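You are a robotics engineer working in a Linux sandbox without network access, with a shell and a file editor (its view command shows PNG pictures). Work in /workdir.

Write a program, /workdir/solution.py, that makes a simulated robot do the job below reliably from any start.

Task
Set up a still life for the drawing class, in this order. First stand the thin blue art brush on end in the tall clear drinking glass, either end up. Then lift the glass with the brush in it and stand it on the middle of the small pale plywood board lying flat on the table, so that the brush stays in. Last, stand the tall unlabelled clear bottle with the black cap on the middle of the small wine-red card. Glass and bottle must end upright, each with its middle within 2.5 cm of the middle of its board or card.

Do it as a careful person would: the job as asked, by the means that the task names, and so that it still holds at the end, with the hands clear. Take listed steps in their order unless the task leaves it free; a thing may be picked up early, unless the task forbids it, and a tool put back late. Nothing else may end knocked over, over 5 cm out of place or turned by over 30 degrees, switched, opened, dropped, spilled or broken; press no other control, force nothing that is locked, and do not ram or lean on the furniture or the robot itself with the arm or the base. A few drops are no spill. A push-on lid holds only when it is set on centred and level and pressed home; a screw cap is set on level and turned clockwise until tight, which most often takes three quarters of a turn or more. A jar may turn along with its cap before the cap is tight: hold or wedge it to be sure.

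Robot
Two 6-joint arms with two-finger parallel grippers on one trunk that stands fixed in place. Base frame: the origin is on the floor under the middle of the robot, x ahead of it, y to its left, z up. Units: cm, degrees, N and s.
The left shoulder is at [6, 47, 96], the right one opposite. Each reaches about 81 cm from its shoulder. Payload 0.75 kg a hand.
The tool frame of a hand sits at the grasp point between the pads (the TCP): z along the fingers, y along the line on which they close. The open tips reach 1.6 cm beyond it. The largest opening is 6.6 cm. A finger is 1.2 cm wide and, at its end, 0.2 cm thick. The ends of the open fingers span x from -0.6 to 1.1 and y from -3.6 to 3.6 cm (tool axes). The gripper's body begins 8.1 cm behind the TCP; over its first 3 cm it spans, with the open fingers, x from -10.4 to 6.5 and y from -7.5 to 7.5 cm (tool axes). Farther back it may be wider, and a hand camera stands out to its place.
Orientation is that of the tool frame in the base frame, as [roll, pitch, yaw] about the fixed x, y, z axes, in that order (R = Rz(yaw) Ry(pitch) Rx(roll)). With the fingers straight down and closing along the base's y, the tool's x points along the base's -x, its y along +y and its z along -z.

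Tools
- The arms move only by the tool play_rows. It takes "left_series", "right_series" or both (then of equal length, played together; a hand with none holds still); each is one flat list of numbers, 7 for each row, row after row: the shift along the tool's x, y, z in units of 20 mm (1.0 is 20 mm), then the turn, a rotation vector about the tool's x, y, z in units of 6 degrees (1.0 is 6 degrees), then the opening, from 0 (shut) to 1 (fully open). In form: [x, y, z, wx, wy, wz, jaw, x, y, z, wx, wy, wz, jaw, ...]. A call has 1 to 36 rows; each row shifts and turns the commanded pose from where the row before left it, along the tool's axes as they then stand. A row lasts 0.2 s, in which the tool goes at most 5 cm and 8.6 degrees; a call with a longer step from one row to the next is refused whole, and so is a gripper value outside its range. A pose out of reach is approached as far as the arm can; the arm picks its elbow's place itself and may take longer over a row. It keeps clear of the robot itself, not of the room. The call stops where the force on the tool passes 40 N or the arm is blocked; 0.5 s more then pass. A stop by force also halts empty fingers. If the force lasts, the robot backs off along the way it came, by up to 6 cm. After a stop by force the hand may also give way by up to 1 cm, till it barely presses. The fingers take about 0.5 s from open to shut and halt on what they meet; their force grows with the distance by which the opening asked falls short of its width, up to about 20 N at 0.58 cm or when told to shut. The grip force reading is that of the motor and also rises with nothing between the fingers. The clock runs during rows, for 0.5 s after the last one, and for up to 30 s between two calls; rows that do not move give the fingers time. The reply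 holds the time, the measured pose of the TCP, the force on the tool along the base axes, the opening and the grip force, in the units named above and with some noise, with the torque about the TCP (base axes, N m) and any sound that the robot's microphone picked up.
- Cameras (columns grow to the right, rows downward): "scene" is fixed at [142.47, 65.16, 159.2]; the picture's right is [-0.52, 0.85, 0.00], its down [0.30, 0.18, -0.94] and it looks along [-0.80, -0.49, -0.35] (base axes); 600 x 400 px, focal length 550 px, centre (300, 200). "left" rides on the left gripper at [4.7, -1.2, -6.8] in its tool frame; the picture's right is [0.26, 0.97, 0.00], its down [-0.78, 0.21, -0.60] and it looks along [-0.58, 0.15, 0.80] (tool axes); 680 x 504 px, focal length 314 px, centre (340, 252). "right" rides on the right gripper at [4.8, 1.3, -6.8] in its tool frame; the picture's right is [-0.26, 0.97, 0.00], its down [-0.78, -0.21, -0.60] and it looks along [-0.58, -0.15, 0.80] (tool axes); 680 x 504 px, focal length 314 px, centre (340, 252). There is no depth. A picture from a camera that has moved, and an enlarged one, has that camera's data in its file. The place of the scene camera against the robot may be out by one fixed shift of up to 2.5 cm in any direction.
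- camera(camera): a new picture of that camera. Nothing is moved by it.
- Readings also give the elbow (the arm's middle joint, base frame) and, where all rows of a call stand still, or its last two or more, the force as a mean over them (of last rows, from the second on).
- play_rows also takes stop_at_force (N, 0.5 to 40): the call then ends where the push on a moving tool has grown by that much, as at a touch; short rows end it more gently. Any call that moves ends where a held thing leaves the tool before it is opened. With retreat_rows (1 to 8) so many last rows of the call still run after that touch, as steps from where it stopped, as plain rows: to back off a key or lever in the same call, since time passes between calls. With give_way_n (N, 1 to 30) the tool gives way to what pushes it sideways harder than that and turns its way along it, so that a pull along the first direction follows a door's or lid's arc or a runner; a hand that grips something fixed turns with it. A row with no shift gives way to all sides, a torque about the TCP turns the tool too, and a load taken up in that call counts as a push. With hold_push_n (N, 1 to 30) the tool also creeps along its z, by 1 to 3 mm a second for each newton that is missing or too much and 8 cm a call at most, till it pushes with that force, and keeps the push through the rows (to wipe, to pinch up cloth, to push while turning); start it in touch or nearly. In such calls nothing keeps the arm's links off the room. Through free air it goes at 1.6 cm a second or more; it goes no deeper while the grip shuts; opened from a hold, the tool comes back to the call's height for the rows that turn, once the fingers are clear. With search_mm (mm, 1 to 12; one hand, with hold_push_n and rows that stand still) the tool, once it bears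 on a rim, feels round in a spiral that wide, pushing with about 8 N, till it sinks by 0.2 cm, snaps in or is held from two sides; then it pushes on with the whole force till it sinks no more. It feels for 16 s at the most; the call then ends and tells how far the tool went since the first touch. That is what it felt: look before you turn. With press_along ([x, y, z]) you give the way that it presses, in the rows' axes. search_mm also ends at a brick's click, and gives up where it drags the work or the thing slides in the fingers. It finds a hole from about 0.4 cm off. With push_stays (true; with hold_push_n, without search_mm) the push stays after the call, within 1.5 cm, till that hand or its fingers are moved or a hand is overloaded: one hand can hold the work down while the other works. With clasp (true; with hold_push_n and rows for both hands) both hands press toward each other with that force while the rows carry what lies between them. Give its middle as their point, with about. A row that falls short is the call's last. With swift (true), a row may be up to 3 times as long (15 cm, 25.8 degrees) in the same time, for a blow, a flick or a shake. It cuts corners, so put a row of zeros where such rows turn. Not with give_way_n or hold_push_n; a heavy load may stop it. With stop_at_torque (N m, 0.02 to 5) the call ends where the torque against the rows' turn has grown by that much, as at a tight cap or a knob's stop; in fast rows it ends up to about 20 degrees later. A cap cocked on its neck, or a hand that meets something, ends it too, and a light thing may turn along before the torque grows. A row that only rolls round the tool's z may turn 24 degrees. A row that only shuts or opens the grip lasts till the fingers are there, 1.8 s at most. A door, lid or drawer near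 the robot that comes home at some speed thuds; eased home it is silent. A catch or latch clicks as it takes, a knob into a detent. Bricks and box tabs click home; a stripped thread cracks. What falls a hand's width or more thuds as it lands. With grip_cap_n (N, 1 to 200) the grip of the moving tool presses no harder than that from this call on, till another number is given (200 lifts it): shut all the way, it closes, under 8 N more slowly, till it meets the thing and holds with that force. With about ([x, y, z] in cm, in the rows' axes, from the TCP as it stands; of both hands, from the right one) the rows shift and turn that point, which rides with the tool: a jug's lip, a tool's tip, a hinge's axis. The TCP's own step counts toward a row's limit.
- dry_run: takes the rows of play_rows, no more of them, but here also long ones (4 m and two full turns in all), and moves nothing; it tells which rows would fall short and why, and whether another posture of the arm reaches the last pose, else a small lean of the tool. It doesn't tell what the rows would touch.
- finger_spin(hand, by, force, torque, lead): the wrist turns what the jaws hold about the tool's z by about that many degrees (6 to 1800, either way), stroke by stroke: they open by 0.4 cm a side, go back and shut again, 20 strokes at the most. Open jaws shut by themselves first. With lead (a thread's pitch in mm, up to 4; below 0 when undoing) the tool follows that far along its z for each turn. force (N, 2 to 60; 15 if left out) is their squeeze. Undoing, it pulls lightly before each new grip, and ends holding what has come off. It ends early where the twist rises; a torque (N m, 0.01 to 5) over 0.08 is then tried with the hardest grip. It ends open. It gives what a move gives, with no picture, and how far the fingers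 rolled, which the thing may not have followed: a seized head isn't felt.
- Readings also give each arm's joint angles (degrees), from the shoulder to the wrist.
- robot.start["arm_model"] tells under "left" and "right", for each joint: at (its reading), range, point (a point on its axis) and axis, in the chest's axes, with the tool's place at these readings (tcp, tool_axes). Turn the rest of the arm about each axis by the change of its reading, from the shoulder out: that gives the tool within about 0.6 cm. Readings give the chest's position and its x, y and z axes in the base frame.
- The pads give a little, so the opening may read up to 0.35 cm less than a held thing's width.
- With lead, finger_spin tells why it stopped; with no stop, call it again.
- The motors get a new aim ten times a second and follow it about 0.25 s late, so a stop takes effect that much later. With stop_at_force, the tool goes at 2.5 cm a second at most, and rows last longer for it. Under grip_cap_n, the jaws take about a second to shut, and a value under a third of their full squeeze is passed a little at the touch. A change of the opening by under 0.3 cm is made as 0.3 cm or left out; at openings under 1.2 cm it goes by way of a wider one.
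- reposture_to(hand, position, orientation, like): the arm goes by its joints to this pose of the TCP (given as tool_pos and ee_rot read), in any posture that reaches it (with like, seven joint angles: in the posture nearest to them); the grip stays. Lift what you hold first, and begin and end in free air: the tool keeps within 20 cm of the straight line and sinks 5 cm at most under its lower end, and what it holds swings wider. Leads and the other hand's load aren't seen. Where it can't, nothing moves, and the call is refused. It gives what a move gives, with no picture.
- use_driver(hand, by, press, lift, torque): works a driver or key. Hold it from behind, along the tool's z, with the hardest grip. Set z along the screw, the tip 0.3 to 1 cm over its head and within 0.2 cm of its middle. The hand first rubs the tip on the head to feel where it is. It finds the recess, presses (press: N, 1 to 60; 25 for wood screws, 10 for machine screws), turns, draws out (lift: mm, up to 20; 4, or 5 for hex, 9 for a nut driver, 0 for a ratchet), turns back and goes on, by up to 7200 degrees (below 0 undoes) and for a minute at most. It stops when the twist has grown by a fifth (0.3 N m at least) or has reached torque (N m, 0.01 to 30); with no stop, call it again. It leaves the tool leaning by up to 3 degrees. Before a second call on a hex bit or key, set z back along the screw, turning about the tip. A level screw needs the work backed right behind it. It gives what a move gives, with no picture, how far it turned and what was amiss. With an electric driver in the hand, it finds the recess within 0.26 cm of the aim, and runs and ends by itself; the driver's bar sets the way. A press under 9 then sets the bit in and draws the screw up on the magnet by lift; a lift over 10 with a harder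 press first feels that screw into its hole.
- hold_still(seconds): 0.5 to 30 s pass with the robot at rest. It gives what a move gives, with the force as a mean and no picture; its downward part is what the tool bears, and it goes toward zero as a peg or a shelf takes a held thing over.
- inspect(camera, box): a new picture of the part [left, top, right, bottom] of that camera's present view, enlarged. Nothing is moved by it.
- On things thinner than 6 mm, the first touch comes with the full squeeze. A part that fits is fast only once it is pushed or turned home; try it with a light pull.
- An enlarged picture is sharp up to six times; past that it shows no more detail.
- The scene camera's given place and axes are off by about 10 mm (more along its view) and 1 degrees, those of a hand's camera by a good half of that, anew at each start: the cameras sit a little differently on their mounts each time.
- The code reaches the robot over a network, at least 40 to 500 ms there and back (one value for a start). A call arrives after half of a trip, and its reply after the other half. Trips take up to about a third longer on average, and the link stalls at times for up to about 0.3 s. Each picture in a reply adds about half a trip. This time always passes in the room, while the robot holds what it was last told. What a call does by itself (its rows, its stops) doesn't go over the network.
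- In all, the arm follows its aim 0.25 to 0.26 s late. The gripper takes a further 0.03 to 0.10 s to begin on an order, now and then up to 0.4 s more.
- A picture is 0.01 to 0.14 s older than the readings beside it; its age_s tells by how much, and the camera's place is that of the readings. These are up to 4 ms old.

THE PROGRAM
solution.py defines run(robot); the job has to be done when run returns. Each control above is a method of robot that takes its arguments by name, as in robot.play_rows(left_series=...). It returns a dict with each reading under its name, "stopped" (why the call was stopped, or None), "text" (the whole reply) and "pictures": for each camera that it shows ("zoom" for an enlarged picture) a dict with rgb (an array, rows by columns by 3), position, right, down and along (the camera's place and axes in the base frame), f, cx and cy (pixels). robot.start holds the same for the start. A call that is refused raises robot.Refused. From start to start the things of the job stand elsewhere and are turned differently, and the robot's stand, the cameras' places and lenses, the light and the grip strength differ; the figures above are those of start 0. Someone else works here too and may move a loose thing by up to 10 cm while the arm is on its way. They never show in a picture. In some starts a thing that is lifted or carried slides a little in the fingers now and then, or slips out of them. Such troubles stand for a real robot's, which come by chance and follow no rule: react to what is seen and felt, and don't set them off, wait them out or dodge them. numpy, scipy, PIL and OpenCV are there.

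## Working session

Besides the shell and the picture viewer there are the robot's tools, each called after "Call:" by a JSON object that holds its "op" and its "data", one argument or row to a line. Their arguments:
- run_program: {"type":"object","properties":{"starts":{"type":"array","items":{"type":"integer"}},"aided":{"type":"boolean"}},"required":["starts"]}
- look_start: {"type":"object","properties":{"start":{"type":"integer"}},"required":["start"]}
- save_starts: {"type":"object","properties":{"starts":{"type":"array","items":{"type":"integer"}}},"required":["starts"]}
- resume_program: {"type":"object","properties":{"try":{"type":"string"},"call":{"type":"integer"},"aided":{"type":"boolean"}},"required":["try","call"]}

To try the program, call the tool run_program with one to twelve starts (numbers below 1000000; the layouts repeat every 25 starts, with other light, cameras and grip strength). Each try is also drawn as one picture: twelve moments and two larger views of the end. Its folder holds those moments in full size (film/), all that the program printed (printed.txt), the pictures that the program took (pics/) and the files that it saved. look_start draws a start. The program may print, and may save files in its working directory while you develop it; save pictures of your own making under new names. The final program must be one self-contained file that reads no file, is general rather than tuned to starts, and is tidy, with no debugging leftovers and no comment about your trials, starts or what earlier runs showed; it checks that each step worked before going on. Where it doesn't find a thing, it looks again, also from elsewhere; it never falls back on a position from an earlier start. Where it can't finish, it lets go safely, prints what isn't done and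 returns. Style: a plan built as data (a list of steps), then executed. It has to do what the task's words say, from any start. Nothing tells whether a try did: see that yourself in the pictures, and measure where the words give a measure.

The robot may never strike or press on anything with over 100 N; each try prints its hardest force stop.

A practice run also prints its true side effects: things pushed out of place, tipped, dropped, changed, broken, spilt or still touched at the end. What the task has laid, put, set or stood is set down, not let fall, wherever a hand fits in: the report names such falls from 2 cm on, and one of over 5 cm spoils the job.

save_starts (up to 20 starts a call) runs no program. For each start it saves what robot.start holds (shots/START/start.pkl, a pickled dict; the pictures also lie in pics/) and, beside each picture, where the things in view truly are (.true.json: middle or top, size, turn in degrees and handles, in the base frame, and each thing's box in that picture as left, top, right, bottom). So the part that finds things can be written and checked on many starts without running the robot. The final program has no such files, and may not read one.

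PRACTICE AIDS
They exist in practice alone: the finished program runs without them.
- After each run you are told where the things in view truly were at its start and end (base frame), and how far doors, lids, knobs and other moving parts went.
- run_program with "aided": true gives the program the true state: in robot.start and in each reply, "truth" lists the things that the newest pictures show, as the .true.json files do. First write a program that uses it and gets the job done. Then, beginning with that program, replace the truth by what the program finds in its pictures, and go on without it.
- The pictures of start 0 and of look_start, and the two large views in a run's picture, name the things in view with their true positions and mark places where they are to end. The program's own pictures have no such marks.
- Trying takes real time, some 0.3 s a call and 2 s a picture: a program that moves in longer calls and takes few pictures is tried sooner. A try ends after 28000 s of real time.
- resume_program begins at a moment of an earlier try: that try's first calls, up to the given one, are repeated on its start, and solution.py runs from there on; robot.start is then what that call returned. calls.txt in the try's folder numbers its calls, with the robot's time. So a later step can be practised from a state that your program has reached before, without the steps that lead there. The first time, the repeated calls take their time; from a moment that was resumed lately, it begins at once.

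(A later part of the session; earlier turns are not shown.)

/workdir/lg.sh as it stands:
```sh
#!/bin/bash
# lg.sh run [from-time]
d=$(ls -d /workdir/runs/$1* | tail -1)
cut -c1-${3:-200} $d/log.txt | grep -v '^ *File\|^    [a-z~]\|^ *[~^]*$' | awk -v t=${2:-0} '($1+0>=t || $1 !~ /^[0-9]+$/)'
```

Call:
{"op": "run_program", "data": {
  "starts": [22,23,24,46,40,41,42,43,44,45,47,48],
  "aided": true
}}

```text
start 22: the program ran to its end; ended at 434 s after 160 calls; force stops 0; side effects: none; picture: runs/020_start22/film.png
truly, at the start (base frame, cm): art brush middle [61.2, -36.0, 90.5], turned 152.0 degrees; tall glass middle [56.6, -16.5, 97.5], turned -95.0 degrees; rough plywood blank middle [58.5, 3.7, 90.9], turned 82.0 degrees; drawing ink bottle middle [65.7, 33.6, 101.4], turned 79.0 degrees; book cover board middle [49.9, 24.5, 90.1], turned 77.0 degrees; lid middle [65.7, 33.6, 112.3], turned 79.0 degrees
truly, at the end (base frame, cm): art brush middle [57.7, 4.2, 104.1], turned -63.0 degrees; tall glass middle [58.0, 2.4, 99.3], turned -52.0 degrees; rough plywood blank middle [58.5, 3.7, 90.9], turned 82.0 degrees; drawing ink bottle middle [50.2, 24.2, 101.7], turned 71.0 degrees; book cover board middle [49.9, 24.5, 90.1], turned 77.0 degrees; lid middle [50.2, 24.2, 112.6], turned 71.0 degrees
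truly, parts that move: lino brayer roller turns from 0 (shut) to 360 (open) degrees: -4 at the start, -4 to -4 on the way, -4 at the end; wide brayer roller turns from 0 (shut) to 360 (open) degrees: -1.5 at the start, -1.5 to -1.5 on the way, -1.5 at the end; soap spray bottle trigger turns from 0 (shut) to 20 (open) degrees: -0 at the start, -0 to -0 on the way, -0 at the end
Trouble: the brush isn't where it was.
Done.
OFF glass 1.4 bottle 0.4

start 23: the program ran to its end; ended at 338 s after 159 calls; force stops 0; side effects: none; picture: runs/020_start23/film.png
truly, at the start (base frame, cm): art brush middle [48.4, -31.8, 90.5], turned 27.0 degrees; tall glass middle [58.1, -18.2, 97.5], turned -149.0 degrees; rough plywood blank middle [56.1, -2.2, 90.9], turned -163.0 degrees; drawing ink bottle middle [55.2, 33.5, 101.4], turned -75.0 degrees; book cover board middle [48.6, 18.7, 90.1], turned -61.0 degrees; lid middle [55.2, 33.5, 112.3], turned -75.0 degrees
truly, at the end (base frame, cm): art brush middle [57.2, -1.5, 104.2], turned -78.0 degrees; tall glass middle [57.3, -3.3, 99.3], turned -143.0 degrees; rough plywood blank middle [56.1, -2.2, 90.9], turned -163.0 degrees; drawing ink bottle middle [49.2, 18.7, 101.7], turned -86.0 degrees; book cover board middle [48.6, 18.7, 90.1], turned -61.0 degrees; lid middle [49.2, 18.7, 112.6], turned -86.0 degrees
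truly, parts that move: lino brayer roller turns from 0 (shut) to 360 (open) degrees: -4 at the start, -4 to -4 on the way, -4 at the end; wide brayer roller turns from 0 (shut) to 360 (open) degrees: -1.5 at the start, -1.5 to -1.5 on the way, -1.5 at the end
Done.
OFF glass 1.6 bottle 0.6

start 24: the program ran to its end; ended at 1010 s after 410 calls; force stops 0; side effects: tall bottle tipped; tall bottle was dropped, not set down; picture: runs/020_start24/film.png
truly, at the start (base frame, cm): art brush middle [59.9, -37.5, 90.5], turned -131.0 degrees; tall glass middle [43.2, -38.0, 97.5], turned -26.0 degrees; rough plywood blank middle [55.0, -7.6, 90.9], turned -173.0 degrees; drawing ink bottle middle [48.9, 18.2, 101.4], turned -60.0 degrees; book cover board middle [47.0, 7.9, 90.1], turned -90.0 degrees; lid middle [48.9, 18.2, 112.3], turned -60.0 degrees
truly, at the end (base frame, cm): art brush middle [54.5, -6.3, 103.8], turned 104.0 degrees; tall glass middle [54.8, -7.5, 99.3], turned 26.0 degrees; rough plywood blank middle [55.0, -7.6, 90.9], turned -173.0 degrees; drawing ink bottle middle [37.4, 34.5, 3.2], turned -122.0 degrees; book cover board middle [47.0, 7.9, 90.1], turned -90.0 degrees
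truly, parts that move: lino brayer roller turns from 0 (shut) to 360 (open) degrees: -4 at the start, -4 to -4 on the way, -4 at the end; wide brayer roller turns from 0 (shut) to 360 (open) degrees: -1.5 at the start, -1.5 to -1.5 on the way, -1.5 at the end
Trouble: can't find the bottle.
Trouble: can't find the bottle.
Trouble: can't find the bottle.
Trouble: can't find the bottle.
Trouble: can't find the bottle.
Trouble: can't find the bottle.
Trouble: can't find the bottle.
Trouble: can't find the bottle.
Not done: stand the bottle on the card.
OFF glass 0.2 bottle 28.3

start 46: the program ran to its end; ended at 352 s after 152 calls; force stops 0; side effects: none; picture: runs/020_start46/film.png
truly, at the start (base frame, cm): art brush middle [63.4, -38.2, 90.5], turned 174.0 degrees; tall glass middle [49.2, -25.1, 97.5], turned 142.0 degrees; rough plywood blank middle [47.6, -7.8, 90.9], turned -60.0 degrees; drawing ink bottle middle [56.7, 19.4, 101.4], turned -67.0 degrees; book cover board middle [47.0, 8.4, 90.1], turned -90.0 degrees; lid middle [56.7, 19.4, 112.3], turned -67.0 degrees
truly, at the end (base frame, cm): art brush middle [47.9, -6.4, 103.8], turned 61.0 degrees; tall glass middle [47.2, -7.4, 99.3], turned 164.0 degrees; rough plywood blank middle [47.6, -7.8, 90.9], turned -60.0 degrees; drawing ink bottle middle [47.1, 8.1, 101.7], turned -76.0 degrees; book cover board middle [47.0, 8.4, 90.1], turned -90.0 degrees; lid middle [47.1, 8.1, 112.6], turned -76.0 degrees
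truly, parts that move: lino brayer roller turns from 0 (shut) to 360 (open) degrees: -4 at the start, -4 to -4 on the way, -4 at the end; wide brayer roller turns from 0 (shut) to 360 (open) degrees: -1.5 at the start, -1.5 to -1.5 on the way, -1.5 at the end
Done.
OFF glass 0.6 bottle 0.3

start 40: the program ran to its end; ended at 289 s after 134 calls; force stops 0; side effects: none; picture: runs/020_start40/film.png
truly, at the start (base frame, cm): art brush middle [56.9, -21.4, 90.5], turned 59.0 degrees; tall glass middle [55.6, -5.3, 97.5], turned -77.0 degrees; rough plywood blank middle [59.0, 8.8, 90.9], turned -96.0 degrees; drawing ink bottle middle [69.5, 37.2, 101.4], turned -51.0 degrees; book cover board middle [50.8, 27.4, 90.1], turned 163.0 degrees; lid middle [69.5, 37.2, 112.3], turned -51.0 degrees
truly, at the end (base frame, cm): art brush middle [56.9, 7.7, 104.3], turned 3.0 degrees; tall glass middle [58.9, 8.6, 99.3], turned -58.0 degrees; rough plywood blank middle [59.0, 8.8, 90.9], turned -96.0 degrees; drawing ink bottle middle [50.8, 27.7, 101.7], turned -60.0 degrees; book cover board middle [50.8, 27.4, 90.1], turned 163.0 degrees; lid middle [50.8, 27.7, 112.6], turned -60.0 degrees
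truly, parts that move: lino brayer roller turns from 0 (shut) to 360 (open) degrees: -4 at the start, -4 to -4 on the way, -4 at the end; wide brayer roller turns from 0 (shut) to 360 (open) degrees: -1.5 at the start, -1.5 to -1.5 on the way, -1.5 at the end; soap spray bottle trigger turns from 0 (shut) to 20 (open) degrees: -0 at the start, -0 to -0 on the way, -0 at the end
Done.
OFF glass 0.2 bottle 0.3

start 41: the program ran to its end; ended at 336 s after 148 calls; force stops 0; side effects: none; picture: runs/020_start41/film.png
truly, at the start (base frame, cm): art brush middle [56.6, -42.1, 90.5], turned 97.0 degrees; tall glass middle [46.3, -26.8, 97.5], turned -129.0 degrees; rough plywood blank middle [54.6, -6.0, 90.9], turned -114.0 degrees; drawing ink bottle middle [51.5, 24.4, 101.4], turned 140.0 degrees; book cover board middle [47.0, 10.7, 90.1], turned -90.0 degrees; lid middle [51.5, 24.4, 112.3], turned 140.0 degrees
truly, at the end (base frame, cm): art brush middle [54.4, -4.6, 104.1], turned -69.0 degrees; tall glass middle [54.6, -6.3, 99.3], turned -109.0 degrees; rough plywood blank middle [54.6, -6.0, 90.9], turned -114.0 degrees; drawing ink bottle middle [47.0, 10.6, 101.7], turned 130.0 degrees; book cover board middle [47.0, 10.7, 90.1], turned -90.0 degrees; lid middle [47.0, 10.6, 112.6], turned 130.0 degrees
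truly, parts that move: lino brayer roller turns from 0 (shut) to 360 (open) degrees: -4 at the start, -4 to -4 on the way, -4 at the end; wide brayer roller turns from 0 (shut) to 360 (open) degrees: -1.5 at the start, -1.5 to -1.5 on the way, -1.5 at the end
Done.
OFF glass 0.3 bottle 0.1

start 42: the program ran to its end; ended at 329 s after 153 calls; force stops 0; side effects: none; picture: runs/020_start42/film.png
truly, at the start (base frame, cm): art brush middle [55.9, -23.1, 90.5], turned -82.0 degrees; tall glass middle [43.3, -22.7, 97.5], turned 109.0 degrees; rough plywood blank middle [54.9, 6.1, 90.9], turned 22.0 degrees; drawing ink bottle middle [61.2, 27.7, 101.4], turned 159.0 degrees; book cover board middle [45.7, 28.2, 90.1], turned -105.0 degrees; lid middle [61.2, 27.7, 112.3], turned 159.0 degrees
truly, at the end (base frame, cm): art brush middle [56.2, 7.6, 103.9], turned 55.0 degrees; tall glass middle [54.9, 7.1, 99.3], turned 104.0 degrees; rough plywood blank middle [54.9, 6.1, 90.9], turned 22.0 degrees; drawing ink bottle middle [46.1, 28.4, 101.7], turned 154.0 degrees; book cover board middle [45.7, 28.2, 90.1], turned -105.0 degrees; lid middle [46.1, 28.4, 112.6], turned 154.0 degrees
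truly, parts that move: lino brayer roller turns from 0 (shut) to 360 (open) degrees: -4 at the start, -4 to -4 on the way, -4 at the end; wide brayer roller turns from 0 (shut) to 360 (open) degrees: -1.5 at the start, -1.5 to -1.5 on the way, -1.5 at the end; soap spray bottle trigger turns from 0 (shut) to 20 (open) degrees: -0 at the start, -0 to -0 on the way, -0 at the end
Trouble: the brush isn't where it was.
Done.
OFF glass 1.0 bottle 0.4

start 43: the program ran to its end; ended at 53 s after 17 calls; force stops 0; side effects: none; picture: runs/020_start43/film.png
truly, at the start (base frame, cm): art brush middle [59.8, -13.9, 90.5], turned -83.0 degrees; tall glass middle [50.7, -12.7, 97.5], turned 30.0 degrees; rough plywood blank middle [57.2, 6.1, 90.9], turned -2.0 degrees; drawing ink bottle middle [58.1, 41.7, 101.4], turned -13.0 degrees; book cover board middle [45.9, 35.4, 90.1], turned 144.0 degrees; lid middle [58.1, 41.7, 112.3], turned -13.0 degrees
truly, at the end (base frame, cm): art brush middle [59.8, -13.9, 90.5], turned -83.0 degrees; tall glass middle [50.7, -12.7, 97.5], turned 30.0 degrees; rough plywood blank middle [57.2, 6.1, 90.9], turned -2.0 degrees; drawing ink bottle middle [58.1, 41.7, 101.4], turned -13.0 degrees; book cover board middle [45.9, 35.4, 90.1], turned 144.0 degrees; lid middle [58.1, 41.7, 112.3], turned -13.0 degrees
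truly, parts that move: lino brayer roller turns from 0 (shut) to 360 (open) degrees: -4 at the start, -4 to -4 on the way, -4 at the end; wide brayer roller turns from 0 (shut) to 360 (open) degrees: -1.5 at the start, -1.5 to -1.5 on the way, -1.5 at the end
Trouble: no hand can take the brush where it lies.
Trouble: no hand can take the brush where it lies.
Trouble: no hand can take the brush where it lies.
Trouble: no hand can take the brush where it lies.
Trouble: no hand can take the brush where it lies.
Not done: stand the brush in the glass; stand the glass on the board; stand the bottle on the card.
OFF glass 19.9 bottle 13.7

start 44: the program ran to its end; ended at 333 s after 140 calls; force stops 0; side effects: none; picture: runs/020_start44/film.png
truly, at the start (base frame, cm): art brush middle [63.6, -42.3, 90.5], turned 132.0 degrees; tall glass middle [44.5, -35.4, 97.5], turned -164.0 degrees; rough plywood blank middle [55.9, -10.3, 90.9], turned -173.0 degrees; drawing ink bottle middle [49.9, 18.5, 101.4], turned 167.0 degrees; book cover board middle [45.3, 5.5, 90.1], turned -172.0 degrees; lid middle [49.9, 18.5, 112.3], turned 167.0 degrees
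truly, at the end (base frame, cm): art brush middle [56.6, -10.7, 103.8], turned 17.0 degrees; tall glass middle [55.3, -10.8, 99.3], turned -170.0 degrees; rough plywood blank middle [55.9, -10.3, 90.9], turned -173.0 degrees; drawing ink bottle middle [45.2, 4.8, 101.7], turned 159.0 degrees; book cover board middle [45.3, 5.5, 90.1], turned -172.0 degrees
truly, parts that move: lino brayer roller turns from 0 (shut) to 360 (open) degrees: -4 at the start, -4 to -4 on the way, -4 at the end; wide brayer roller turns from 0 (shut) to 360 (open) degrees: -1.5 at the start, -1.5 to -1.5 on the way, -1.5 at the end
Done.
OFF glass 0.8 bottle 0.7

start 45: the program ran to its end; ended at 294 s after 136 calls; force stops 0; side effects: none; picture: runs/020_start45/film.png
truly, at the start (base frame, cm): art brush middle [61.5, -28.9, 90.5], turned -129.0 degrees; tall glass middle [44.7, -23.2, 97.5], turned 146.0 degrees; rough plywood blank middle [56.0, -6.4, 90.9], turned 9.0 degrees; drawing ink bottle middle [62.0, 11.6, 101.4], turned -122.0 degrees; book cover board middle [45.9, 12.1, 90.1], turned 28.0 degrees
truly, at the end (base frame, cm): art brush middle [54.1, -6.0, 104.3], turned 131.0 degrees; tall glass middle [55.6, -7.0, 99.3], turned 166.0 degrees; rough plywood blank middle [56.0, -6.4, 90.9], turned 9.0 degrees; drawing ink bottle middle [46.4, 12.5, 101.7], turned -120.0 degrees; book cover board middle [45.9, 12.1, 90.1], turned 28.0 degrees; lid middle [46.4, 12.5, 112.6], turned -120.0 degrees
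truly, parts that move: lino brayer roller turns from 0 (shut) to 360 (open) degrees: -4 at the start, -4 to -4 on the way, -4 at the end; wide brayer roller turns from 0 (shut) to 360 (open) degrees: -1.5 at the start, -1.5 to -1.5 on the way, -1.5 at the end; soap spray bottle trigger turns from 0 (shut) to 20 (open) degrees: -0 at the start, -0 to -0 on the way, -0 at the end
Done.
OFF glass 0.7 bottle 0.6

start 47: the program ran to its end; ended at 344 s after 142 calls; force stops 0; side effects: none; picture: runs/020_start47/film.png
truly, at the start (base frame, cm): art brush middle [61.2, -36.0, 90.5], turned 152.0 degrees; tall glass middle [56.6, -16.5, 97.5], turned -95.0 degrees; rough plywood blank middle [58.5, 3.7, 90.9], turned 82.0 degrees; drawing ink bottle middle [65.7, 33.6, 101.4], turned 79.0 degrees; book cover board middle [49.9, 24.5, 90.1], turned 77.0 degrees; lid middle [65.7, 33.6, 112.3], turned 79.0 degrees
truly, at the end (base frame, cm): art brush middle [58.2, 4.0, 103.9], turned 99.0 degrees; tall glass middle [58.3, 2.8, 99.3], turned -59.0 degrees; rough plywood blank middle [58.5, 3.7, 90.9], turned 82.0 degrees; drawing ink bottle middle [50.4, 24.2, 101.7], turned 71.0 degrees; book cover board middle [49.9, 24.5, 90.1], turned 77.0 degrees; lid middle [50.4, 24.2, 112.6], turned 71.0 degrees
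truly, parts that move: lino brayer roller turns from 0 (shut) to 360 (open) degrees: -4 at the start, -4 to -4 on the way, -4 at the end; wide brayer roller turns from 0 (shut) to 360 (open) degrees: -1.5 at the start, -1.5 to -1.5 on the way, -1.5 at the end; soap spray bottle trigger turns from 0 (shut) to 20 (open) degrees: -0 at the start, -0 to -0 on the way, -0 at the end
Done.
OFF glass 0.9 bottle 0.6

start 48: the program ran to its end; ended at 290 s after 145 calls; force stops 0; side effects: none; picture: runs/020_start48/film.png
truly, at the start (base frame, cm): art brush middle [48.4, -31.8, 90.5], turned 27.0 degrees; tall glass middle [58.1, -18.2, 97.5], turned -149.0 degrees; rough plywood blank middle [56.1, -2.2, 90.9], turned -163.0 degrees; drawing ink bottle middle [55.2, 33.5, 101.4], turned -75.0 degrees; book cover board middle [48.6, 18.7, 90.1], turned -61.0 degrees; lid middle [55.2, 33.5, 112.3], turned -75.0 degrees
truly, at the end (base frame, cm): art brush middle [54.8, -1.2, 104.2], turned -50.0 degrees; tall glass middle [56.1, -2.6, 99.3], turned -142.0 degrees; rough plywood blank middle [56.1, -2.2, 90.9], turned -163.0 degrees; drawing ink bottle middle [48.8, 18.4, 101.7], turned -87.0 degrees; book cover board middle [48.6, 18.7, 90.1], turned -61.0 degrees; lid middle [48.8, 18.4, 112.6], turned -87.0 degrees
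truly, parts that move: lino brayer roller turns from 0 (shut) to 360 (open) degrees: -4 at the start, -4 to -4 on the way, -4 at the end; wide brayer roller turns from 0 (shut) to 360 (open) degrees: -1.5 at the start, -1.5 to -1.5 on the way, -1.5 at the end
Done.
OFF glass 0.4 bottle 0.4
```

```bash
cd /workdir && ./lg.sh 020_start24 0 190 | head -150 | cut -c1-190 | grep -v "touch" | awk '$1<330' | head -130
```

```text
    0 DO stand the brush in the glass
    6     r to [ 47.3  -52.15 125.85] off [ 0.24 -0.31 -0.33]   
    6   v0 board wide 0.83 [54.79 -8.76 89.17] lean [0.7 2.8] place [55.3 -6.7 91.7]  true [55.  -7.6 90.9]
    6   v0 card wide 0.92 [47.12 11.7  88.4 ] lean [-0.5  1.4] place [46.8 12.7 90.1]  true [47.   7.9 90.1]
    6   v0 glass wide 0.77 [ 43.63 -37.6  105.06] lean [-2.   0.4] place [ 42.7 -37.4 105.3]  true [ 43.2 -38.   97.5]
    6   v0 bottle wide 0.48 [ 48.72  22.03 111.36] lean [-0.6  0.7] place [ 48.5  22.3 112.3] NO true [ 48.9  18.2 101.4]
    6   v0 brush wide 0.89 [ 62.58 -34.1   90.29] lean [0.2 0.2] place [ 62.7 -34.   90.4]  true [ 59.9 -37.5  90.5]
   22     l to [ 52.97  50.14 125.96] off [ 0.18  0.41 -0.45]   
   22   v1 bottle wide 0.76 [ 48.86  17.7  111.43] lean [ 0.5 -0.8] place [ 49.   17.4 111.9]  true [ 48.9  18.2 101.4]
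   29     r to [ 43.93  -8.59 112.12] off [-0.08  0.37 -0.28]   
   29   v2 board near 0.95 [55.9  -8.07 92.14] lean [-1.1  1.6] place [55.4 -7.4 91.8]  true [55.  -7.6 90.9]
   35     l to [ 30.43  12.95 107.2 ] off [-0.06 -0.2  -0.29]   
   35   v3 card near 0.88 [47.72  8.17 90.1 ] lean [-0.1 -1.1] place [47.7  7.7 90.1]  true [47.   7.9 90.1]
   39     r to [ 31.99 -29.99 117.08] off [-0.11  0.2  -0.37]   
   39   v4 glass near 0.86 [ 43.4  -37.94 106.08] lean [-1.5  3.1] place [ 42.9 -37.  105.1]  true [ 43.2 -38.   97.5]
   43     l to [ 34.24  18.62 120.86] off [-0.1  -0.04 -0.14]   
   43   v5 bottle near 0.79 [ 49.28  18.25 112.46] lean [-1.3 -1.1] place [ 49.   18.  111.9]  true [ 48.9  18.2 101.4]
   46     r to [ 50.95 -30.56 111.67] off [-0.18 -0.49  0.07]   glass[ 43.2 -38.   97.5]
   46   v6 brush near 1.00 [ 62.75 -36.31  90.28] lean [ 0.3 -0.1] place [ 62.9 -36.3  90.4]  true [ 59.9 -37.5  90.5]
   49     l to [ 30.01  47.06 115.73] off [ 0.07 -0.08  0.19]   
   49 brush grip right BrushGrip(end=-1, length=16.0, tilt=15, roll=0)
   54     r to [ 54.71 -47.07 103.49] off [ 0.11 -0.02 -0.21]   brush[ 59.9 -37.5  90.5]
   54   v7 brush near 0.70 [ 60.38 -36.69  90.36] lean [0.1 0.1] place [ 60.4 -36.6  90.4]  true [ 59.9 -37.5  90.5]
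   56     r to [ 54.66 -43.79  96.8 ] off [-0.06 -0.11 -0.08]   brush[ 59.9 -37.5  90.5]
   56   v8 settle brush 0.67 [ 60.21 -36.48  90.41] yaw -127.8 lean [0.2 0. ] true [ 59.9 -37.5  90.5]
   58 right jaw 2.6 -> 2.6 [ 54.6  -43.81  96.57] brush[ 59.9 -37.5  90.5]
   60     r to [ 55.14 -43.01  93.66] off [0.04 0.17 0.13]   brush[ 59.9 -37.5  90.5]
   60   v9 settle brush 0.58 [ 60.12 -36.46  90.35] yaw -127.7 lean [0.3 0.1] true [ 59.9 -37.5  90.5]
   61     r to [ 55.42 -42.55  92.98] off [-0.04  0.03  0.05]   brush[ 59.9 -37.5  90.5]
   69 right jaw 1.5 -> 1.53 [ 55.71 -42.68  91.61] brush[ 59.9 -37.5  90.5]
   71 right jaw 0 -> 0.58 [ 55.79 -42.72  91.64] brush[ 60.2 -37.7  90.5]
   73     r to [ 54.71 -43.98  97.41] off [ 0.06 -0.27 -0.48]  w0.58 f30.0 brush[ 59.1 -39.2  95.8]
   86     r to [ 43.52 -36.13 123.56] off [-0.58 -0.01  0.44]  w0.58 f29.7 brush[ 43.5 -35.4 117.8] glass[ 43.2 -38.   97.5]
   87     r to [ 43.52 -36.13 123.56] off [-0.04  0.34 -0.14]  w0.58 f29.9 brush[ 43.9 -35.1 117.2] glass[ 43.2 -38.   97.5]
   94     l to [ 37.27 -14.81 125.32] off [ 0.05 -0.33 -0.48]   
   94   v10 glass near 0.83 [ 43.04 -37.24 104.54] lean [-0.6 -1. ] place [ 42.8 -37.7 105. ]  true [ 43.2 -38.   97.5]
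  108     l to [ 25.32 -18.92 121.11] off [ 0.1  -0.28 -0.65]   
  108   v11 glass near 0.71 [ 42.87 -37.73 105.08] lean [-0.9 -0.8] place [ 42.6 -38.  105.1]  true [ 43.2 -38.   97.5]
  108   v[11, 10] brush 0.97 ends [[43.3, -34.0, 105.5], [43.9, -34.2, 128.0]] true [ 43.9 -35.  117.2]
  111     r to [ 43.97 -36.68 125.5 ] off [ 0.02 -0.09  0.16]  w0.58 f30.1 brush[ 44.1 -36.7 119.3] glass[ 43.2 -38.   97.5]
  113     l to [ 33.5  -16.13 125.46] off [ 0.14 -0.13 -1.19]   
  113   v12 glass near 0.85 [ 43.07 -37.47 104.56] lean [-0.6 -1.3] place [ 42.8 -38.  105.1]  true [ 43.2 -38.   97.5]
  127     l to [ 46.17  -5.42 124.29] off [0.06 0.51 1.22]   
  127   v13 glass near 0.69 [ 43.06 -36.51 104.61] lean [-0.3 -0.3] place [ 42.9 -36.6 104.8]  true [ 43.2 -38.   97.5]
  127   v[13, 12] brush 0.96 ends [[43.1, -37.2, 107.6], [44.6, -34.6, 129.9]] true [ 44.1 -36.7 119.3]
  129     r to [ 43.97 -36.66 125.59] off [ 0.13  0.08 -0.14]  w0.58 f29.5 brush[ 44.2 -36.4 119.1] glass[ 43.2 -38.   97.5]
  135 right jaw 2.6 -> 2.57 [ 43.54 -37.78 109.92] brush[ 44.2 -37.3 102.1] glass[ 43.2 -38.   97.5]
  138     r to [ 38.83 -44.05 113.89] off [-0.16 -0.23  0.32]   brush[ 44.2 -37.3 102.1] glass[ 43.2 -38.   97.5]
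  139 right jaw 6.6 -> 6.56 [ 38.66 -44.3  114.22] brush[ 44.2 -37.3 102.1] glass[ 43.2 -38.   97.5]
  139 CHECK stand the brush in the glass
  141     r to [ 35.23 -53.11 117.08] off [-0.02  0.03  0.08]   
  141   v14 glass near 0.76 [ 42.16 -38.66 104.3 ] lean [0.4 1.4] place [ 42.3 -38.2 104.8]  true [ 43.2 -38.   97.5]
  147     r to [ 26.78 -38.68 118.52] off [-0.08 -0.02  0.27]   
  147   v15 glass near 0.78 [ 43.17 -38.54 105.44] lean [-1.   2.2] place [ 42.8 -37.8 105.1]  true [ 43.2 -38.   97.5]
  147   v[15, 14] brush 0.88 ends [[41.5, -39.0, 91.2], [46.2, -33.4, 112.5]] true [ 44.2 -37.3 102.1]
  147   -> True
  147 DO stand the glass on the board
  154     l to [ 30.01  47.06 115.73] off [-0.37 -0.11  0.37]   
  154 move glass right -13 4
  161     r to [ 29.28 -33.87 110.5 ] off [-0.01  0.15 -0.28]   
  161   v16 glass near 0.75 [ 43.07 -37.03 106.45] lean [-1.5  2.7] place [ 42.8 -36.6 105.8]  true [ 43.2 -38.   97.5]
  164     r to [ 34.68 -34.96 106.94] off [-0.06 -0.08 -0.1 ]   brush[ 44.2 -37.3 102.1] glass[ 43.2 -38.   97.5]
  164   v17 glass near 0.76 [ 43.05 -36.93 106.  ] lean [-0.8  3.3] place [ 43.  -36.6 105.7]  true [ 43.2 -38.   97.5]
  167     r to [ 38.92 -35.99 104.03] off [ 0.02 -0.09 -0.24]   brush[ 44.2 -37.3 102.1] glass[ 43.2 -38.   97.5]
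  167   v18 glass near 0.75 [ 43.08 -36.76 105.62] lean [-1.2  3.5] place [ 43.  -36.5 105.4]  true [ 43.2 -38.   97.5]
  170     r to [ 42.63 -36.76 102.  ] off [0.13 0.04 0.36]   brush[ 44.3 -37.1 102.1] glass[ 43.5 -38.1  97.5]
  171 right jaw 0 -> 6.19 [ 42.8  -36.75 102.35] brush[ 44.4 -37.  102.1] glass[ 43.6 -38.   97.5]
  171   v19 glass near 0.68 [ 43.54 -36.76 105.46] lean [-0.7  3.4] place [ 43.5 -36.6 105.4]  true [ 43.6 -38.   97.5]
  174     r to [ 42.78 -36.74 105.96] off [ 0.05 -0.17 -0.29]  w6.15 f29.0 brush[ 44.1 -37.  105.2] glass[ 43.5 -38.  100.6]
  175     r to [ 42.78 -36.74 105.96] off [-0.02  0.16 -0.24]  w6.15 f29.0 brush[ 44.1 -36.6 104.9] glass[ 43.6 -37.6 100.4]
  175   v20 glass near 0.69 [ 43.38 -36.59 108.32] lean [-1.8  2.9] place [ 43.3 -36.4 108.1]  true [ 43.6 -37.6 100.4]
  177     r to [ 42.77 -36.54 106.44] off [-0.22  0.03 -0.1 ]  w6.15 f28.4 brush[ 43.8 -36.5 105.5] glass[ 43.3 -37.6 101. ]
  177   v21 glass near 0.71 [ 43.13 -36.58 108.95] lean [-1.6  2.6] place [ 43.1 -36.5 108.8]  true [ 43.3 -37.6 101. ]
  182     r to [ 48.98 -21.93 106.36] off [ 0.02  0.01 -0.45]  w6.15 f28.9 brush[ 50.4 -21.8 105.1] glass[ 50.1 -22.9 100.6]
  182   v22 glass near 0.67 [ 49.65 -21.84 108.54] lean [-1.9  2.9] place [ 49.6 -21.7 108.4]  true [ 50.1 -22.9 100.6]
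  184     r to [ 49.06 -21.89 106.43] off [ 0.06  0.12 -0.36]  w6.15 f28.7 brush[ 50.5 -21.6 105.3] glass[ 50.1 -22.8 100.8]
  186     r to [ 49.06 -21.89 106.43] off [ 0.11  0.01 -0.05]  w6.15 f29.0 brush[ 50.5 -21.8 105.6] glass[ 50.2 -22.9 101.1]
  186   v23 glass near 0.69 [ 49.78 -21.79 108.95] lean [-1.9  3.2] place [ 49.7 -21.6 108.8]  true [ 50.2 -22.9 101.1]
  190     r to [ 55.43  -7.36 106.45] off [ 0.18 -0.03  0.05]  w6.15 f28.4 brush[ 57.   -7.  105.8] glass[ 56.9  -8.1 101.3]
  190   v24 glass near 0.73 [ 56.06  -7.22 109.12] lean [-2.9  2.6] place [ 55.9  -7.1 108.9]  true [ 56.9  -8.1 101.3]
  196     l to [ 54.08  17.84 122.66] off [-0.06 -0.35 -0.47]   bottle[ 48.9  18.2 101.4]
  196   v25 board near 0.92 [54.74 -7.18 90.9 ] lean [ 0.4 -1.2] place [55.  -8.  91.6]  true [55.  -7.6 90.9]
  196   v25 glass near 0.59 [ 57.06  -7.16 109.18] lean [-1.2 -0.1] place [ 56.6  -7.2 109.2]  true [ 56.9  -8.1 101.3]
  199     r to [ 53.63  -7.1  106.42] off [ 0.17  0.13 -1.16]  w6.15 f29.0 brush[ 55.2  -6.6 104.6] glass[ 55.   -7.8 100. ]
  199   v26 glass near 0.72 [ 54.3   -6.83 107.87] lean [-2.2  3.3] place [ 54.2  -6.7 107.8]  true [ 55.   -7.8 100. ]
  201     r to [ 53.8   -6.97 106.44] off [ 0.01  0.04 -0.19]  w6.15 f28.7 brush[ 55.3  -6.6 105.5] glass[ 55.1  -7.8 101. ]
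  201   v27 glass near 0.70 [ 54.3   -6.69 108.84] lean [-2.3  3.5] place [ 54.2  -6.5 108.7]  true [ 55.   -7.8 101. ]
  201   v28 board near 0.89 [54.81 -7.12 90.84] lean [ 0.3 -1.5] place [55.  -8.1 91.6]  true [55.  -7.6 90.9]
  201   v28 glass near 0.60 [ 55.25  -6.66 108.96] lean [-1.1  0.6] place [ 54.9  -6.4 108.6]  true [ 55.   -7.7 101. ]
  204     r to [ 53.96  -6.88 106.46] off [0.08 0.05 0.2 ]  w6.15 f28.7 brush[ 55.5  -6.5 106. ] glass[ 55.4  -7.6 101.4]
  204   v29 glass near 0.74 [ 54.48  -6.77 109.33] lean [-3.2  2. ] place [ 54.3  -6.7 109.1]  true [ 55.4  -7.6 101.5]
  213 right jaw 6.6 -> 6.6 [ 54.08  -7.   105.48] brush[ 56.   -6.4 103.9] glass[55.8 -7.6 99.4]
  215     r to [ 51.09  -7.21 105.78] off [-0.15 -0.21  0.93]   brush[ 54.5  -6.3 103.8] glass[54.8 -7.5 99.3]
  217     r to [ 45.6   -7.59 109.98] off [-0.11 -0.15  0.17]   brush[ 54.5  -6.3 103.8] glass[54.8 -7.5 99.3]
  217 CHECK stand the brush in the glass
  219     r to [ 34.43 -10.23 115.54] off [-0.15  0.06  0.25]   
  219   v30 glass near 0.61 [ 54.64  -6.82 107.61] lean [-1.3  2.6] place [ 54.3  -6.2 107.3]  true [54.8 -7.5 99.3]
  226     r to [ 45.06 -23.54 117.24] off [-0.   -0.21  0.66]   
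  226   v31 glass near 0.71 [ 54.58  -7.99 106.33] lean [-0.7  1.8] place [ 54.4  -7.5 106.8]  true [54.8 -7.5 99.3]
  226   v[31, 30] brush 0.76 ends [[55.3, -9.8, 93.3], [53.0, -2.3, 114.4]] true [ 54.5  -6.3 103.8]
  226   -> True
  226 CHECK stand the glass on the board
  229     r to [ 46.76 -21.73 117.69] off [-0.05 -0.05  0.07]   
  229   v32 board near 0.79 [55.5  -8.14 90.97] lean [-1.   2.1] place [55.  -7.  91.5]  true [55.  -7.6 90.9]
  229   v32 glass near 0.76 [ 54.89  -7.78 107.19] lean [ 0.3 -0.2] place [ 55.   -7.8 107.2]  true [54.8 -7.5 99.3]
  229   -> True
  229 DO stand the bottle on the card
  233     r to [ 30.01 -47.02 115.76] off [-0.47  0.04  0.35]   
  233 move bottle left -69 -71
  235     l to [ 43.98  31.08 118.9 ] off [ 0.13 -0.17  0.04]   
  235   v33 bottle near 0.73 [ 48.58  17.82 111.61] lean [ 0.  -0.4] place [ 48.6  17.7 111.7]  true [ 48.9  18.2 101.4]
  238     l to [ 45.54  25.71 113.8 ] off [ 0.09  0.19 -0.03]   bottle[ 48.9  18.2 101.4]
  238   v34 bottle near 0.73 [ 48.56  17.77 111.84] lean [-0.2 -0.2] place [ 48.5  17.8 111.9]  true [ 48.9  18.2 101.4]
  240     l to [ 47.02  21.68 111.28] off [-0.14 -0.02  0.11]   bottle[ 48.9  18.2 101.4]
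  240   v35 bottle near 0.76 [ 48.56  17.81 111.94] lean [-0.1  0.1] place [ 48.6  17.8 111.9]  true [ 48.9  18.2 101.4]
  243     l to [ 48.38  18.28 109.55] off [ 0.07  0.07 -0.12]   bottle[ 48.9  18.2 101.4]
  245 left jaw 0 -> 3.03 [ 48.47  18.34 109.43] bottle[ 48.9  18.2 101.4]
  245   v36 bottle near 0.52 [ 48.7   17.83 112.01] lean [0.2 0.3] place [ 48.7  17.8 112. ]  true [ 48.9  18.2 101.4]
  247     l to [ 48.49  18.33 111.51] off [ 0.09 -0.08 -0.63]  w3.03 f29.9 bottle[ 48.9  18.2 102.9]
  248     l to [ 48.49  18.33 111.51] off [-0.07 -0.12 -0.05]  w3.03 f29.6 bottle[ 48.9  18.1 103.5]
  248   v37 bottle near 0.53 [ 48.63  17.72 114.06] lean [0.  0.4] place [ 48.6  17.7 114. ]  true [ 48.9  18.1 103.5]
  252     l to [ 47.66   7.74 111.51] off [0.12 0.19 0.21]  w2.98 f29.4 bottle[ 49.7   8.3 102.7]
  252   v38 bottle near 0.51 [ 47.93   7.42 113.14] lean [-7.3 -2.8] place [ 47.5   7.3 113.4]  true [ 49.7   8.3 102.7]
  254     l to [ 47.81   7.9  112.66] off [ 0.14 -0.21 -0.56]  w2.98 f30.0 bottle[ 49.7   8.2 103.1]
  256     l to [ 47.81   7.9  112.66] off [ 0.18  0.24 -0.2 ]  w2.98 f29.8 bottle[ 49.9   8.6 103.5]
  257     l to [ 47.81   7.9  112.66] off [-0.12  0.05  0.02]  w2.98 f30.2 bottle[ 49.5   8.3 103.7]
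  257   v39 bottle near 0.49 [ 47.81   7.47 114.12] lean [-7.3 -2.6] place [ 47.4   7.3 114.4]  true [ 49.5   8.3 103.7]
  266     r to [ 30.88  -2.75 120.73] off [-0.01  0.6  -0.48]   
  266   v40 card near 0.80 [48.39  7.58 90.31] lean [-1.   1.6] place [47.8  8.6 90.3]  true [47.   7.9 90.1]
  266   v40 bottle near 0.28 [ 53.04  11.22 112.65] lean [0.9 2.4] place [ 53.2  11.7 113.8] NO true [ 49.5   8.3 103.6]
```

```bash
cd /workdir && ./lg.sh 020_start43 0 190 | head -40
```

```text
    0 DO stand the brush in the glass
    6     r to [ 47.31 -52.13 125.87] off [ 0.38 -0.45 -0.48]   
    6   v0 board wide 0.72 [59.21  8.27 92.91] lean [-0.2 -1. ] place [59.1  7.5 91.7]  true [57.2  6.1 90.9]
    6   v0 card wide 0.86 [47.75 41.38 88.96] lean [-0.6  0.8] place [47.3 42.  90.3]  true [45.9 35.4 90.1]
    6   v0 glass wide 0.78 [ 51.25 -14.69 106.85] lean [-0.1 -1.8] place [ 51.2 -15.5 105.5]  true [ 50.7 -12.7  97.5]
    6   v0 bottle wide 0.27 [ 54.33  -1.94 110.46] lean [2.5 1.4] place [ 55.2  -1.4 112.2] NO true [ 58.1  41.7 101.4]
    6   v0 brush wide 0.99 [60.7  -9.59 89.82] lean [-0.   0.7] place [60.7 -9.  90.4]  true [ 59.8 -13.9  90.5]
   22     l to [ 52.96  50.14 125.97] off [ 0.4   0.35 -0.46]   bottle[ 58.1  41.7 101.4]
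   22   v1 bottle wide 0.81 [ 57.64  41.76 112.26] lean [ 0.3 -0.1] place [ 57.7  41.7 112.3]  true [ 58.1  41.7 101.4]
   28     l to [ 52.55  22.33 109.03] off [-0.3   0.01 -0.52]   
   28   v2 board near 0.97 [56.76  6.02 91.48] lean [ 0.9 -0.4] place [57.1  5.9 91.7]  true [57.2  6.1 90.9]
   33     l to [ 39.31  31.73 109.78] off [-0.01 -0.23  0.02]   
   33   v3 card near 0.99 [45.65 35.9  90.07] lean [0.6 0.4] place [45.9 36.1 90.2]  true [45.9 35.4 90.1]
   36     r to [ 52.49 -33.3  113.11] off [-0.15  0.06 -0.38]   
   36   v4 glass near 0.82 [ 51.44 -12.91 106.12] lean [ 1.7 -2.4] place [ 51.9 -13.5 105.1]  true [ 50.7 -12.7  97.5]
   40     l to [ 45.23  33.47 120.56] off [-0.02 -0.05  0.  ]   
   40   v5 bottle near 0.76 [ 57.95  42.16 112.12] lean [ 0.  -0.4] place [ 57.9  42.1 112. ]  true [ 58.1  41.7 101.4]
   43     r to [ 58.58 -28.3  106.71] off [0.16 0.11 0.01]   
   43   v6 brush near 0.76 [ 60.13 -10.46  90.74] lean [-0.  -0.5] place [ 60.1 -10.7  90.5]  true [ 59.8 -13.9  90.5]
   46     l to [ 29.96  46.99 115.75] off [-0.22 -0.08  0.24]   
   52     r to [ 30.02 -46.97 115.72] off [-0.32  0.11  0.3 ]   
   52 TROUBLE no hand can take the brush where it lies
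   52 CHECK stand the brush in the glass
   52   -> False
   52 DO stand the brush in the glass
   52 TROUBLE no hand can take the brush where it lies
   52 CHECK stand the brush in the glass
   52   -> False
   52 DO stand the brush in the glass
   52 TROUBLE no hand can take the brush where it lies
   52 CHECK stand the brush in the glass
   52   -> False
   52 DO stand the brush in the glass
   52 TROUBLE no hand can take the brush where it lies
   52 CHECK stand the brush in the glass
   52   -> False
   52 DO stand the brush in the glass
   52 TROUBLE no hand can take the brush where it lies
   52 CHECK stand the brush in the glass
   52   -> False
```

View /workdir/runs/020_start24/film.png

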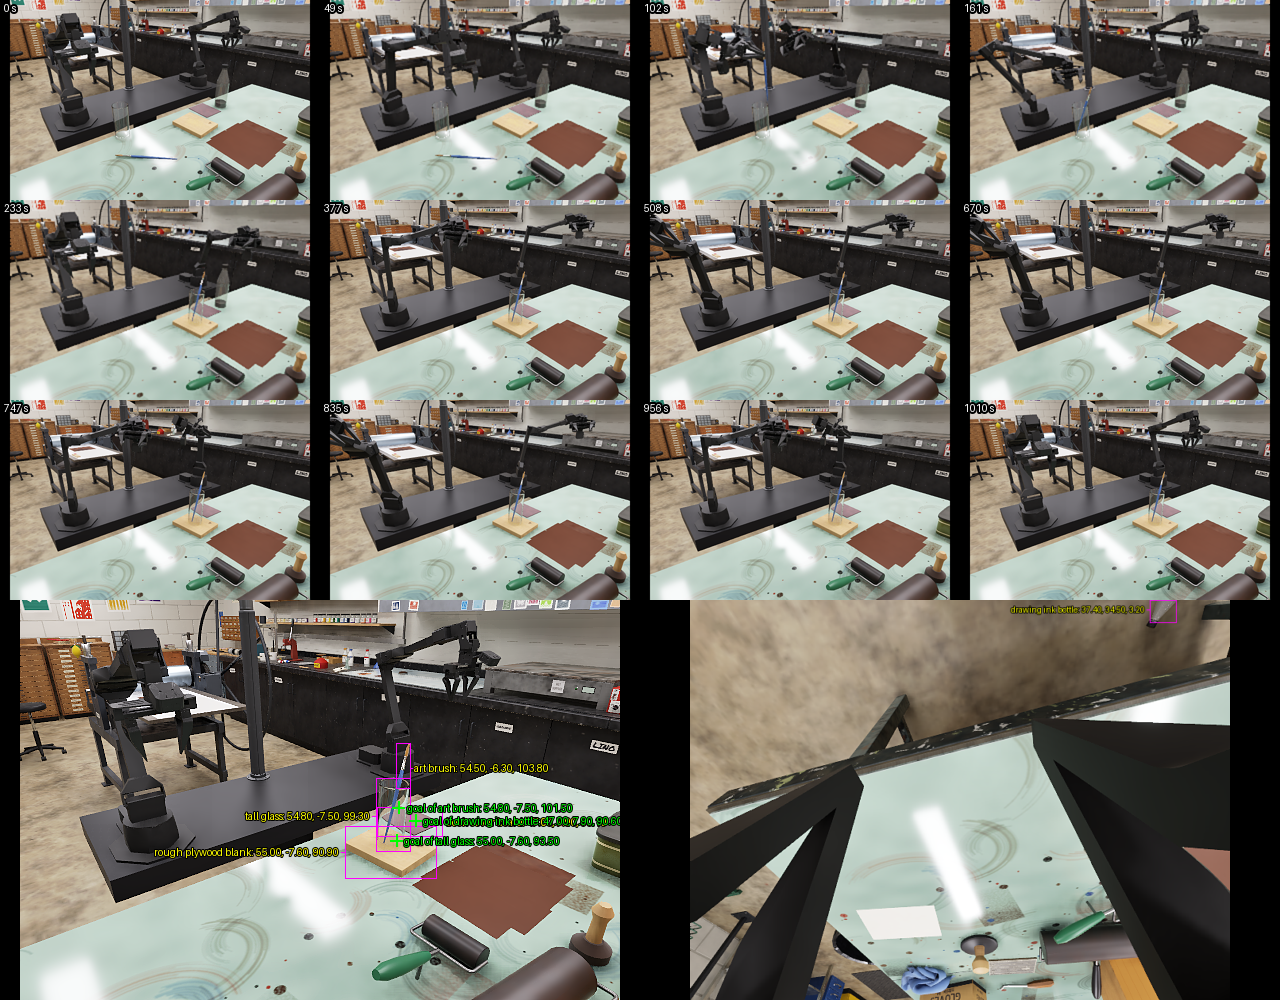

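```bash
cd /workdir && ./lg.sh 020_start24 243 190 | head -60
```

```text
  243     l to [ 48.38  18.28 109.55] off [ 0.07  0.07 -0.12]   bottle[ 48.9  18.2 101.4]
  245 left jaw 0 -> 3.03 [ 48.47  18.34 109.43] bottle[ 48.9  18.2 101.4]
  245   v36 bottle near 0.52 [ 48.7   17.83 112.01] lean [0.2 0.3] place [ 48.7  17.8 112. ]  true [ 48.9  18.2 101.4]
  247     l to [ 48.49  18.33 111.51] off [ 0.09 -0.08 -0.63]  w3.03 f29.9 bottle[ 48.9  18.2 102.9]
  248     l to [ 48.49  18.33 111.51] off [-0.07 -0.12 -0.05]  w3.03 f29.6 bottle[ 48.9  18.1 103.5]
  248   v37 bottle near 0.53 [ 48.63  17.72 114.06] lean [0.  0.4] place [ 48.6  17.7 114. ]  true [ 48.9  18.1 103.5]
  252     l to [ 47.66   7.74 111.51] off [0.12 0.19 0.21]  w2.98 f29.4 bottle[ 49.7   8.3 102.7]
  252   v38 bottle near 0.51 [ 47.93   7.42 113.14] lean [-7.3 -2.8] place [ 47.5   7.3 113.4]  true [ 49.7   8.3 102.7]
  254     l to [ 47.81   7.9  112.66] off [ 0.14 -0.21 -0.56]  w2.98 f30.0 bottle[ 49.7   8.2 103.1]
  256     l to [ 47.81   7.9  112.66] off [ 0.18  0.24 -0.2 ]  w2.98 f29.8 bottle[ 49.9   8.6 103.5]
  257     l to [ 47.81   7.9  112.66] off [-0.12  0.05  0.02]  w2.98 f30.2 bottle[ 49.5   8.3 103.7]
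  257   v39 bottle near 0.49 [ 47.81   7.47 114.12] lean [-7.3 -2.6] place [ 47.4   7.3 114.4]  true [ 49.5   8.3 103.7]
  266     r to [ 30.88  -2.75 120.73] off [-0.01  0.6  -0.48]   
  266   v40 card near 0.80 [48.39  7.58 90.31] lean [-1.   1.6] place [47.8  8.6 90.3]  true [47.   7.9 90.1]
  266   v40 bottle near 0.28 [ 53.04  11.22 112.65] lean [0.9 2.4] place [ 53.2  11.7 113.8] NO true [ 49.5   8.3 103.6]
  280     r to [ 48.36 -12.05 120.73] off [0.15 0.02 0.09]   brush[ 54.5  -6.3 103.8] glass[54.8 -7.5 99.3]
  280   v41 card near 0.77 [47.67  7.35 87.87] lean [-1.   3.8] place [47.   9.8 89.6]  true [47.   7.9 90.1]
  280   v41 bottle near 0.61 [ 48.18   6.72 115.1 ] lean [-7.8 -4.1] place [ 46.4   5.8 113.6]  true [ 49.5   8.3 103.6]
  283     l to [ 44.09   6.57 112.65] off [-0.   -0.17 -0.02]  w2.98 f30.4 bottle[ 46.    6.8 103.6]
  283   v42 bottle near 0.51 [ 44.19   5.89 114.07] lean [-7.4 -2.5] place [ 43.8   5.7 114.3]  true [ 46.    6.8 103.6]
  283   v43 card near 0.79 [47.67  7.33 87.89] lean [-0.7  3.5] place [47.2  9.6 89.5]  true [47.   7.9 90.1]
  283   v43 bottle near 0.70 [ 44.69   4.56 115.37] lean [-8.3 -4.8] place [ 42.9   3.5 114.3]  true [ 46.    6.8 103.6]
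  286     l to [ 44.03   6.4  112.66] off [-0.15  0.02 -0.08]  w2.98 f29.9 bottle[ 45.8   6.9 103.6]
  286   v44 bottle near 0.50 [ 44.     5.91 114.01] lean [-7.6 -3. ] place [ 43.5   5.7 114.3]  true [ 45.8   6.9 103.6]
  288     l to [ 43.91   6.41 111.96] off [-0.14  0.01  0.51] touch w2.98 f30.3 bottle[ 45.7   6.8 103.5]
  289     l to [ 43.91   6.41 111.66] off [-0.14  0.01  0.56] touch w2.98 f30.1 bottle[ 45.7   6.8 103.2]
  290     l to [ 43.91   6.41 111.36] off [-0.09 -0.    0.58] touch w2.98 f30.0 bottle[ 45.8   6.8 103. ]
  291     l to [ 43.91   6.41 111.06] off [-0.08 -0.02  0.56] touch w2.98 f30.4 bottle[ 45.8   6.8 102.6]
  292     l to [ 43.91   6.41 110.76] off [-0.1   0.02  0.49] touch w2.98 f30.0 bottle[ 45.8   6.8 102.3]
  294     l to [ 43.91   6.41 110.46] off [-0.14  0.06  0.46] touch w2.98 f30.1 bottle[ 45.7   6.8 101.9]
  295     l to [ 43.91   6.41 110.16] off [-0.11  0.04  0.73] touch w2.98 f29.9 bottle[ 45.7   6.8 101.9]
  296     l to [ 43.91   6.41 109.86] off [-0.13  0.04  1.02] touch w2.98 f29.7 bottle[ 45.7   6.8 101.9]
  298 left jaw 6.6 -> 6.56 [ 43.77   6.45 110.88] bottle[ 47.2   7.3 101.9]
  300     l to [ 42.81   9.29 111.18] off [0.08 0.12 0.25]   bottle[ 46.4  10.3 102.5]
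  303     l to [ 41.04  14.5  115.38] off [-0.13  0.2   0.17]   bottle[ 44.3  15.6 106.6]
  303 CHECK stand the brush in the glass
  305     r to [ 51.46 -24.07 119.58] off [ 0.43 -0.22 -0.39]   
  305   v45 glass near 0.80 [ 54.32  -8.46 105.78] lean [-1.7  2.7] place [ 53.8  -7.6 106.7]  true [54.8 -7.5 99.3]
  311     r to [ 37.13 -13.83 117.24] off [-0.42 -0.03 -0.01]   
  311   v46 glass near 0.66 [ 54.68  -7.54 107.44] lean [-1.8  2.2] place [ 54.2  -7.  107. ]  true [54.8 -7.5 99.3]
  311   v[46, 45] brush 0.69 ends [[55.6, -10.2, 93.0], [53.7, -2.6, 114.1]] true [ 54.5  -6.3 103.8]
  311   -> True
  311 CHECK stand the glass on the board
  314     r to [ 39.36 -12.81 117.69] off [-0.06 -0.08 -0.01]   
  314   v47 board near 0.86 [56.03 -8.19 91.92] lean [-0.9  1.2] place [55.6 -7.6 91.7]  true [55.  -7.6 90.9]
  314   v47 glass near 0.65 [ 54.35  -7.08 107.25] lean [-0.8  1.2] place [ 54.1  -6.8 107.1]  true [54.8 -7.5 99.3]
  314   -> True
  314 CHECK stand the bottle on the card
  317     l to [ 42.15  25.36 119.43] off [-0.23  0.01  0.22]   bottle[ 45.   26.1 110.7]
  317   v48 card near 0.77 [46.7   7.83 88.94] lean [ 0.2 -2.2] place [46.8  6.5 89.8]  true [47.   7.9 90.1]
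  317   v48 bottle near 0.20 [ 44.93  12.31 111.88] lean [6.2 1.1] place [ 46.5  12.6 111.9] NO true [ 45.1  26.  110.7]
  324 SOUND call 151 23.8] left joints allow a turn about the tool's z of: [210.0, -130.0] chest position: [-0.01, 0.01, 95.98] chest axes: [[1.0, 0.0, 0.0], [0.0, 1.0, 0.0], [0.0, 0.0, 1.0]
  324     l to [ 30.44  12.03 120.14] off [-0.23 -0.3  -0.12]   
  324   v49 card near 0.98 [47.73  8.38 89.99] lean [ 0.2 -0.8] place [47.8  7.9 90.1]  true [47.   7.9 90.1]
  324   v49 bottle near 0.12 [ 47.93   4.53 114.3 ] lean [-1.4  1.2] place [ 47.7   4.8 113.6] NO true [41.8 41.7  3.2]
  330     l to [ 51.93  26.62 118.73] off [-0.02  0.33  0.36]   
  330   v50 card near 0.98 [46.82  8.11 89.19] lean [-0.1 -1.9] place [46.8  6.9 90. ]  true [47.   7.9 90.1]
  330   v50 bottle near 0.13 [ 43.72   9.16 114.58] lean [-2.   2.2] place [ 43.3   9.6 114.1] NO true [37.4 34.5  3.2]
  336     l to [ 31.11  11.85 121.03] off [-0.31 -0.31 -0.09]   
  336   v51 card near 0.99 [47.75  8.32 89.97] lean [-0.  -0.7] place [47.7  7.9 90. ]  true [47.   7.9 90.1]
```

```bash
cd /workdir && OMP_NUM_THREADS=1 python3 sv.py 020_start24 37 38 40 41 42 43 -c 3 -z 0.95
```

```text
(no output)
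```

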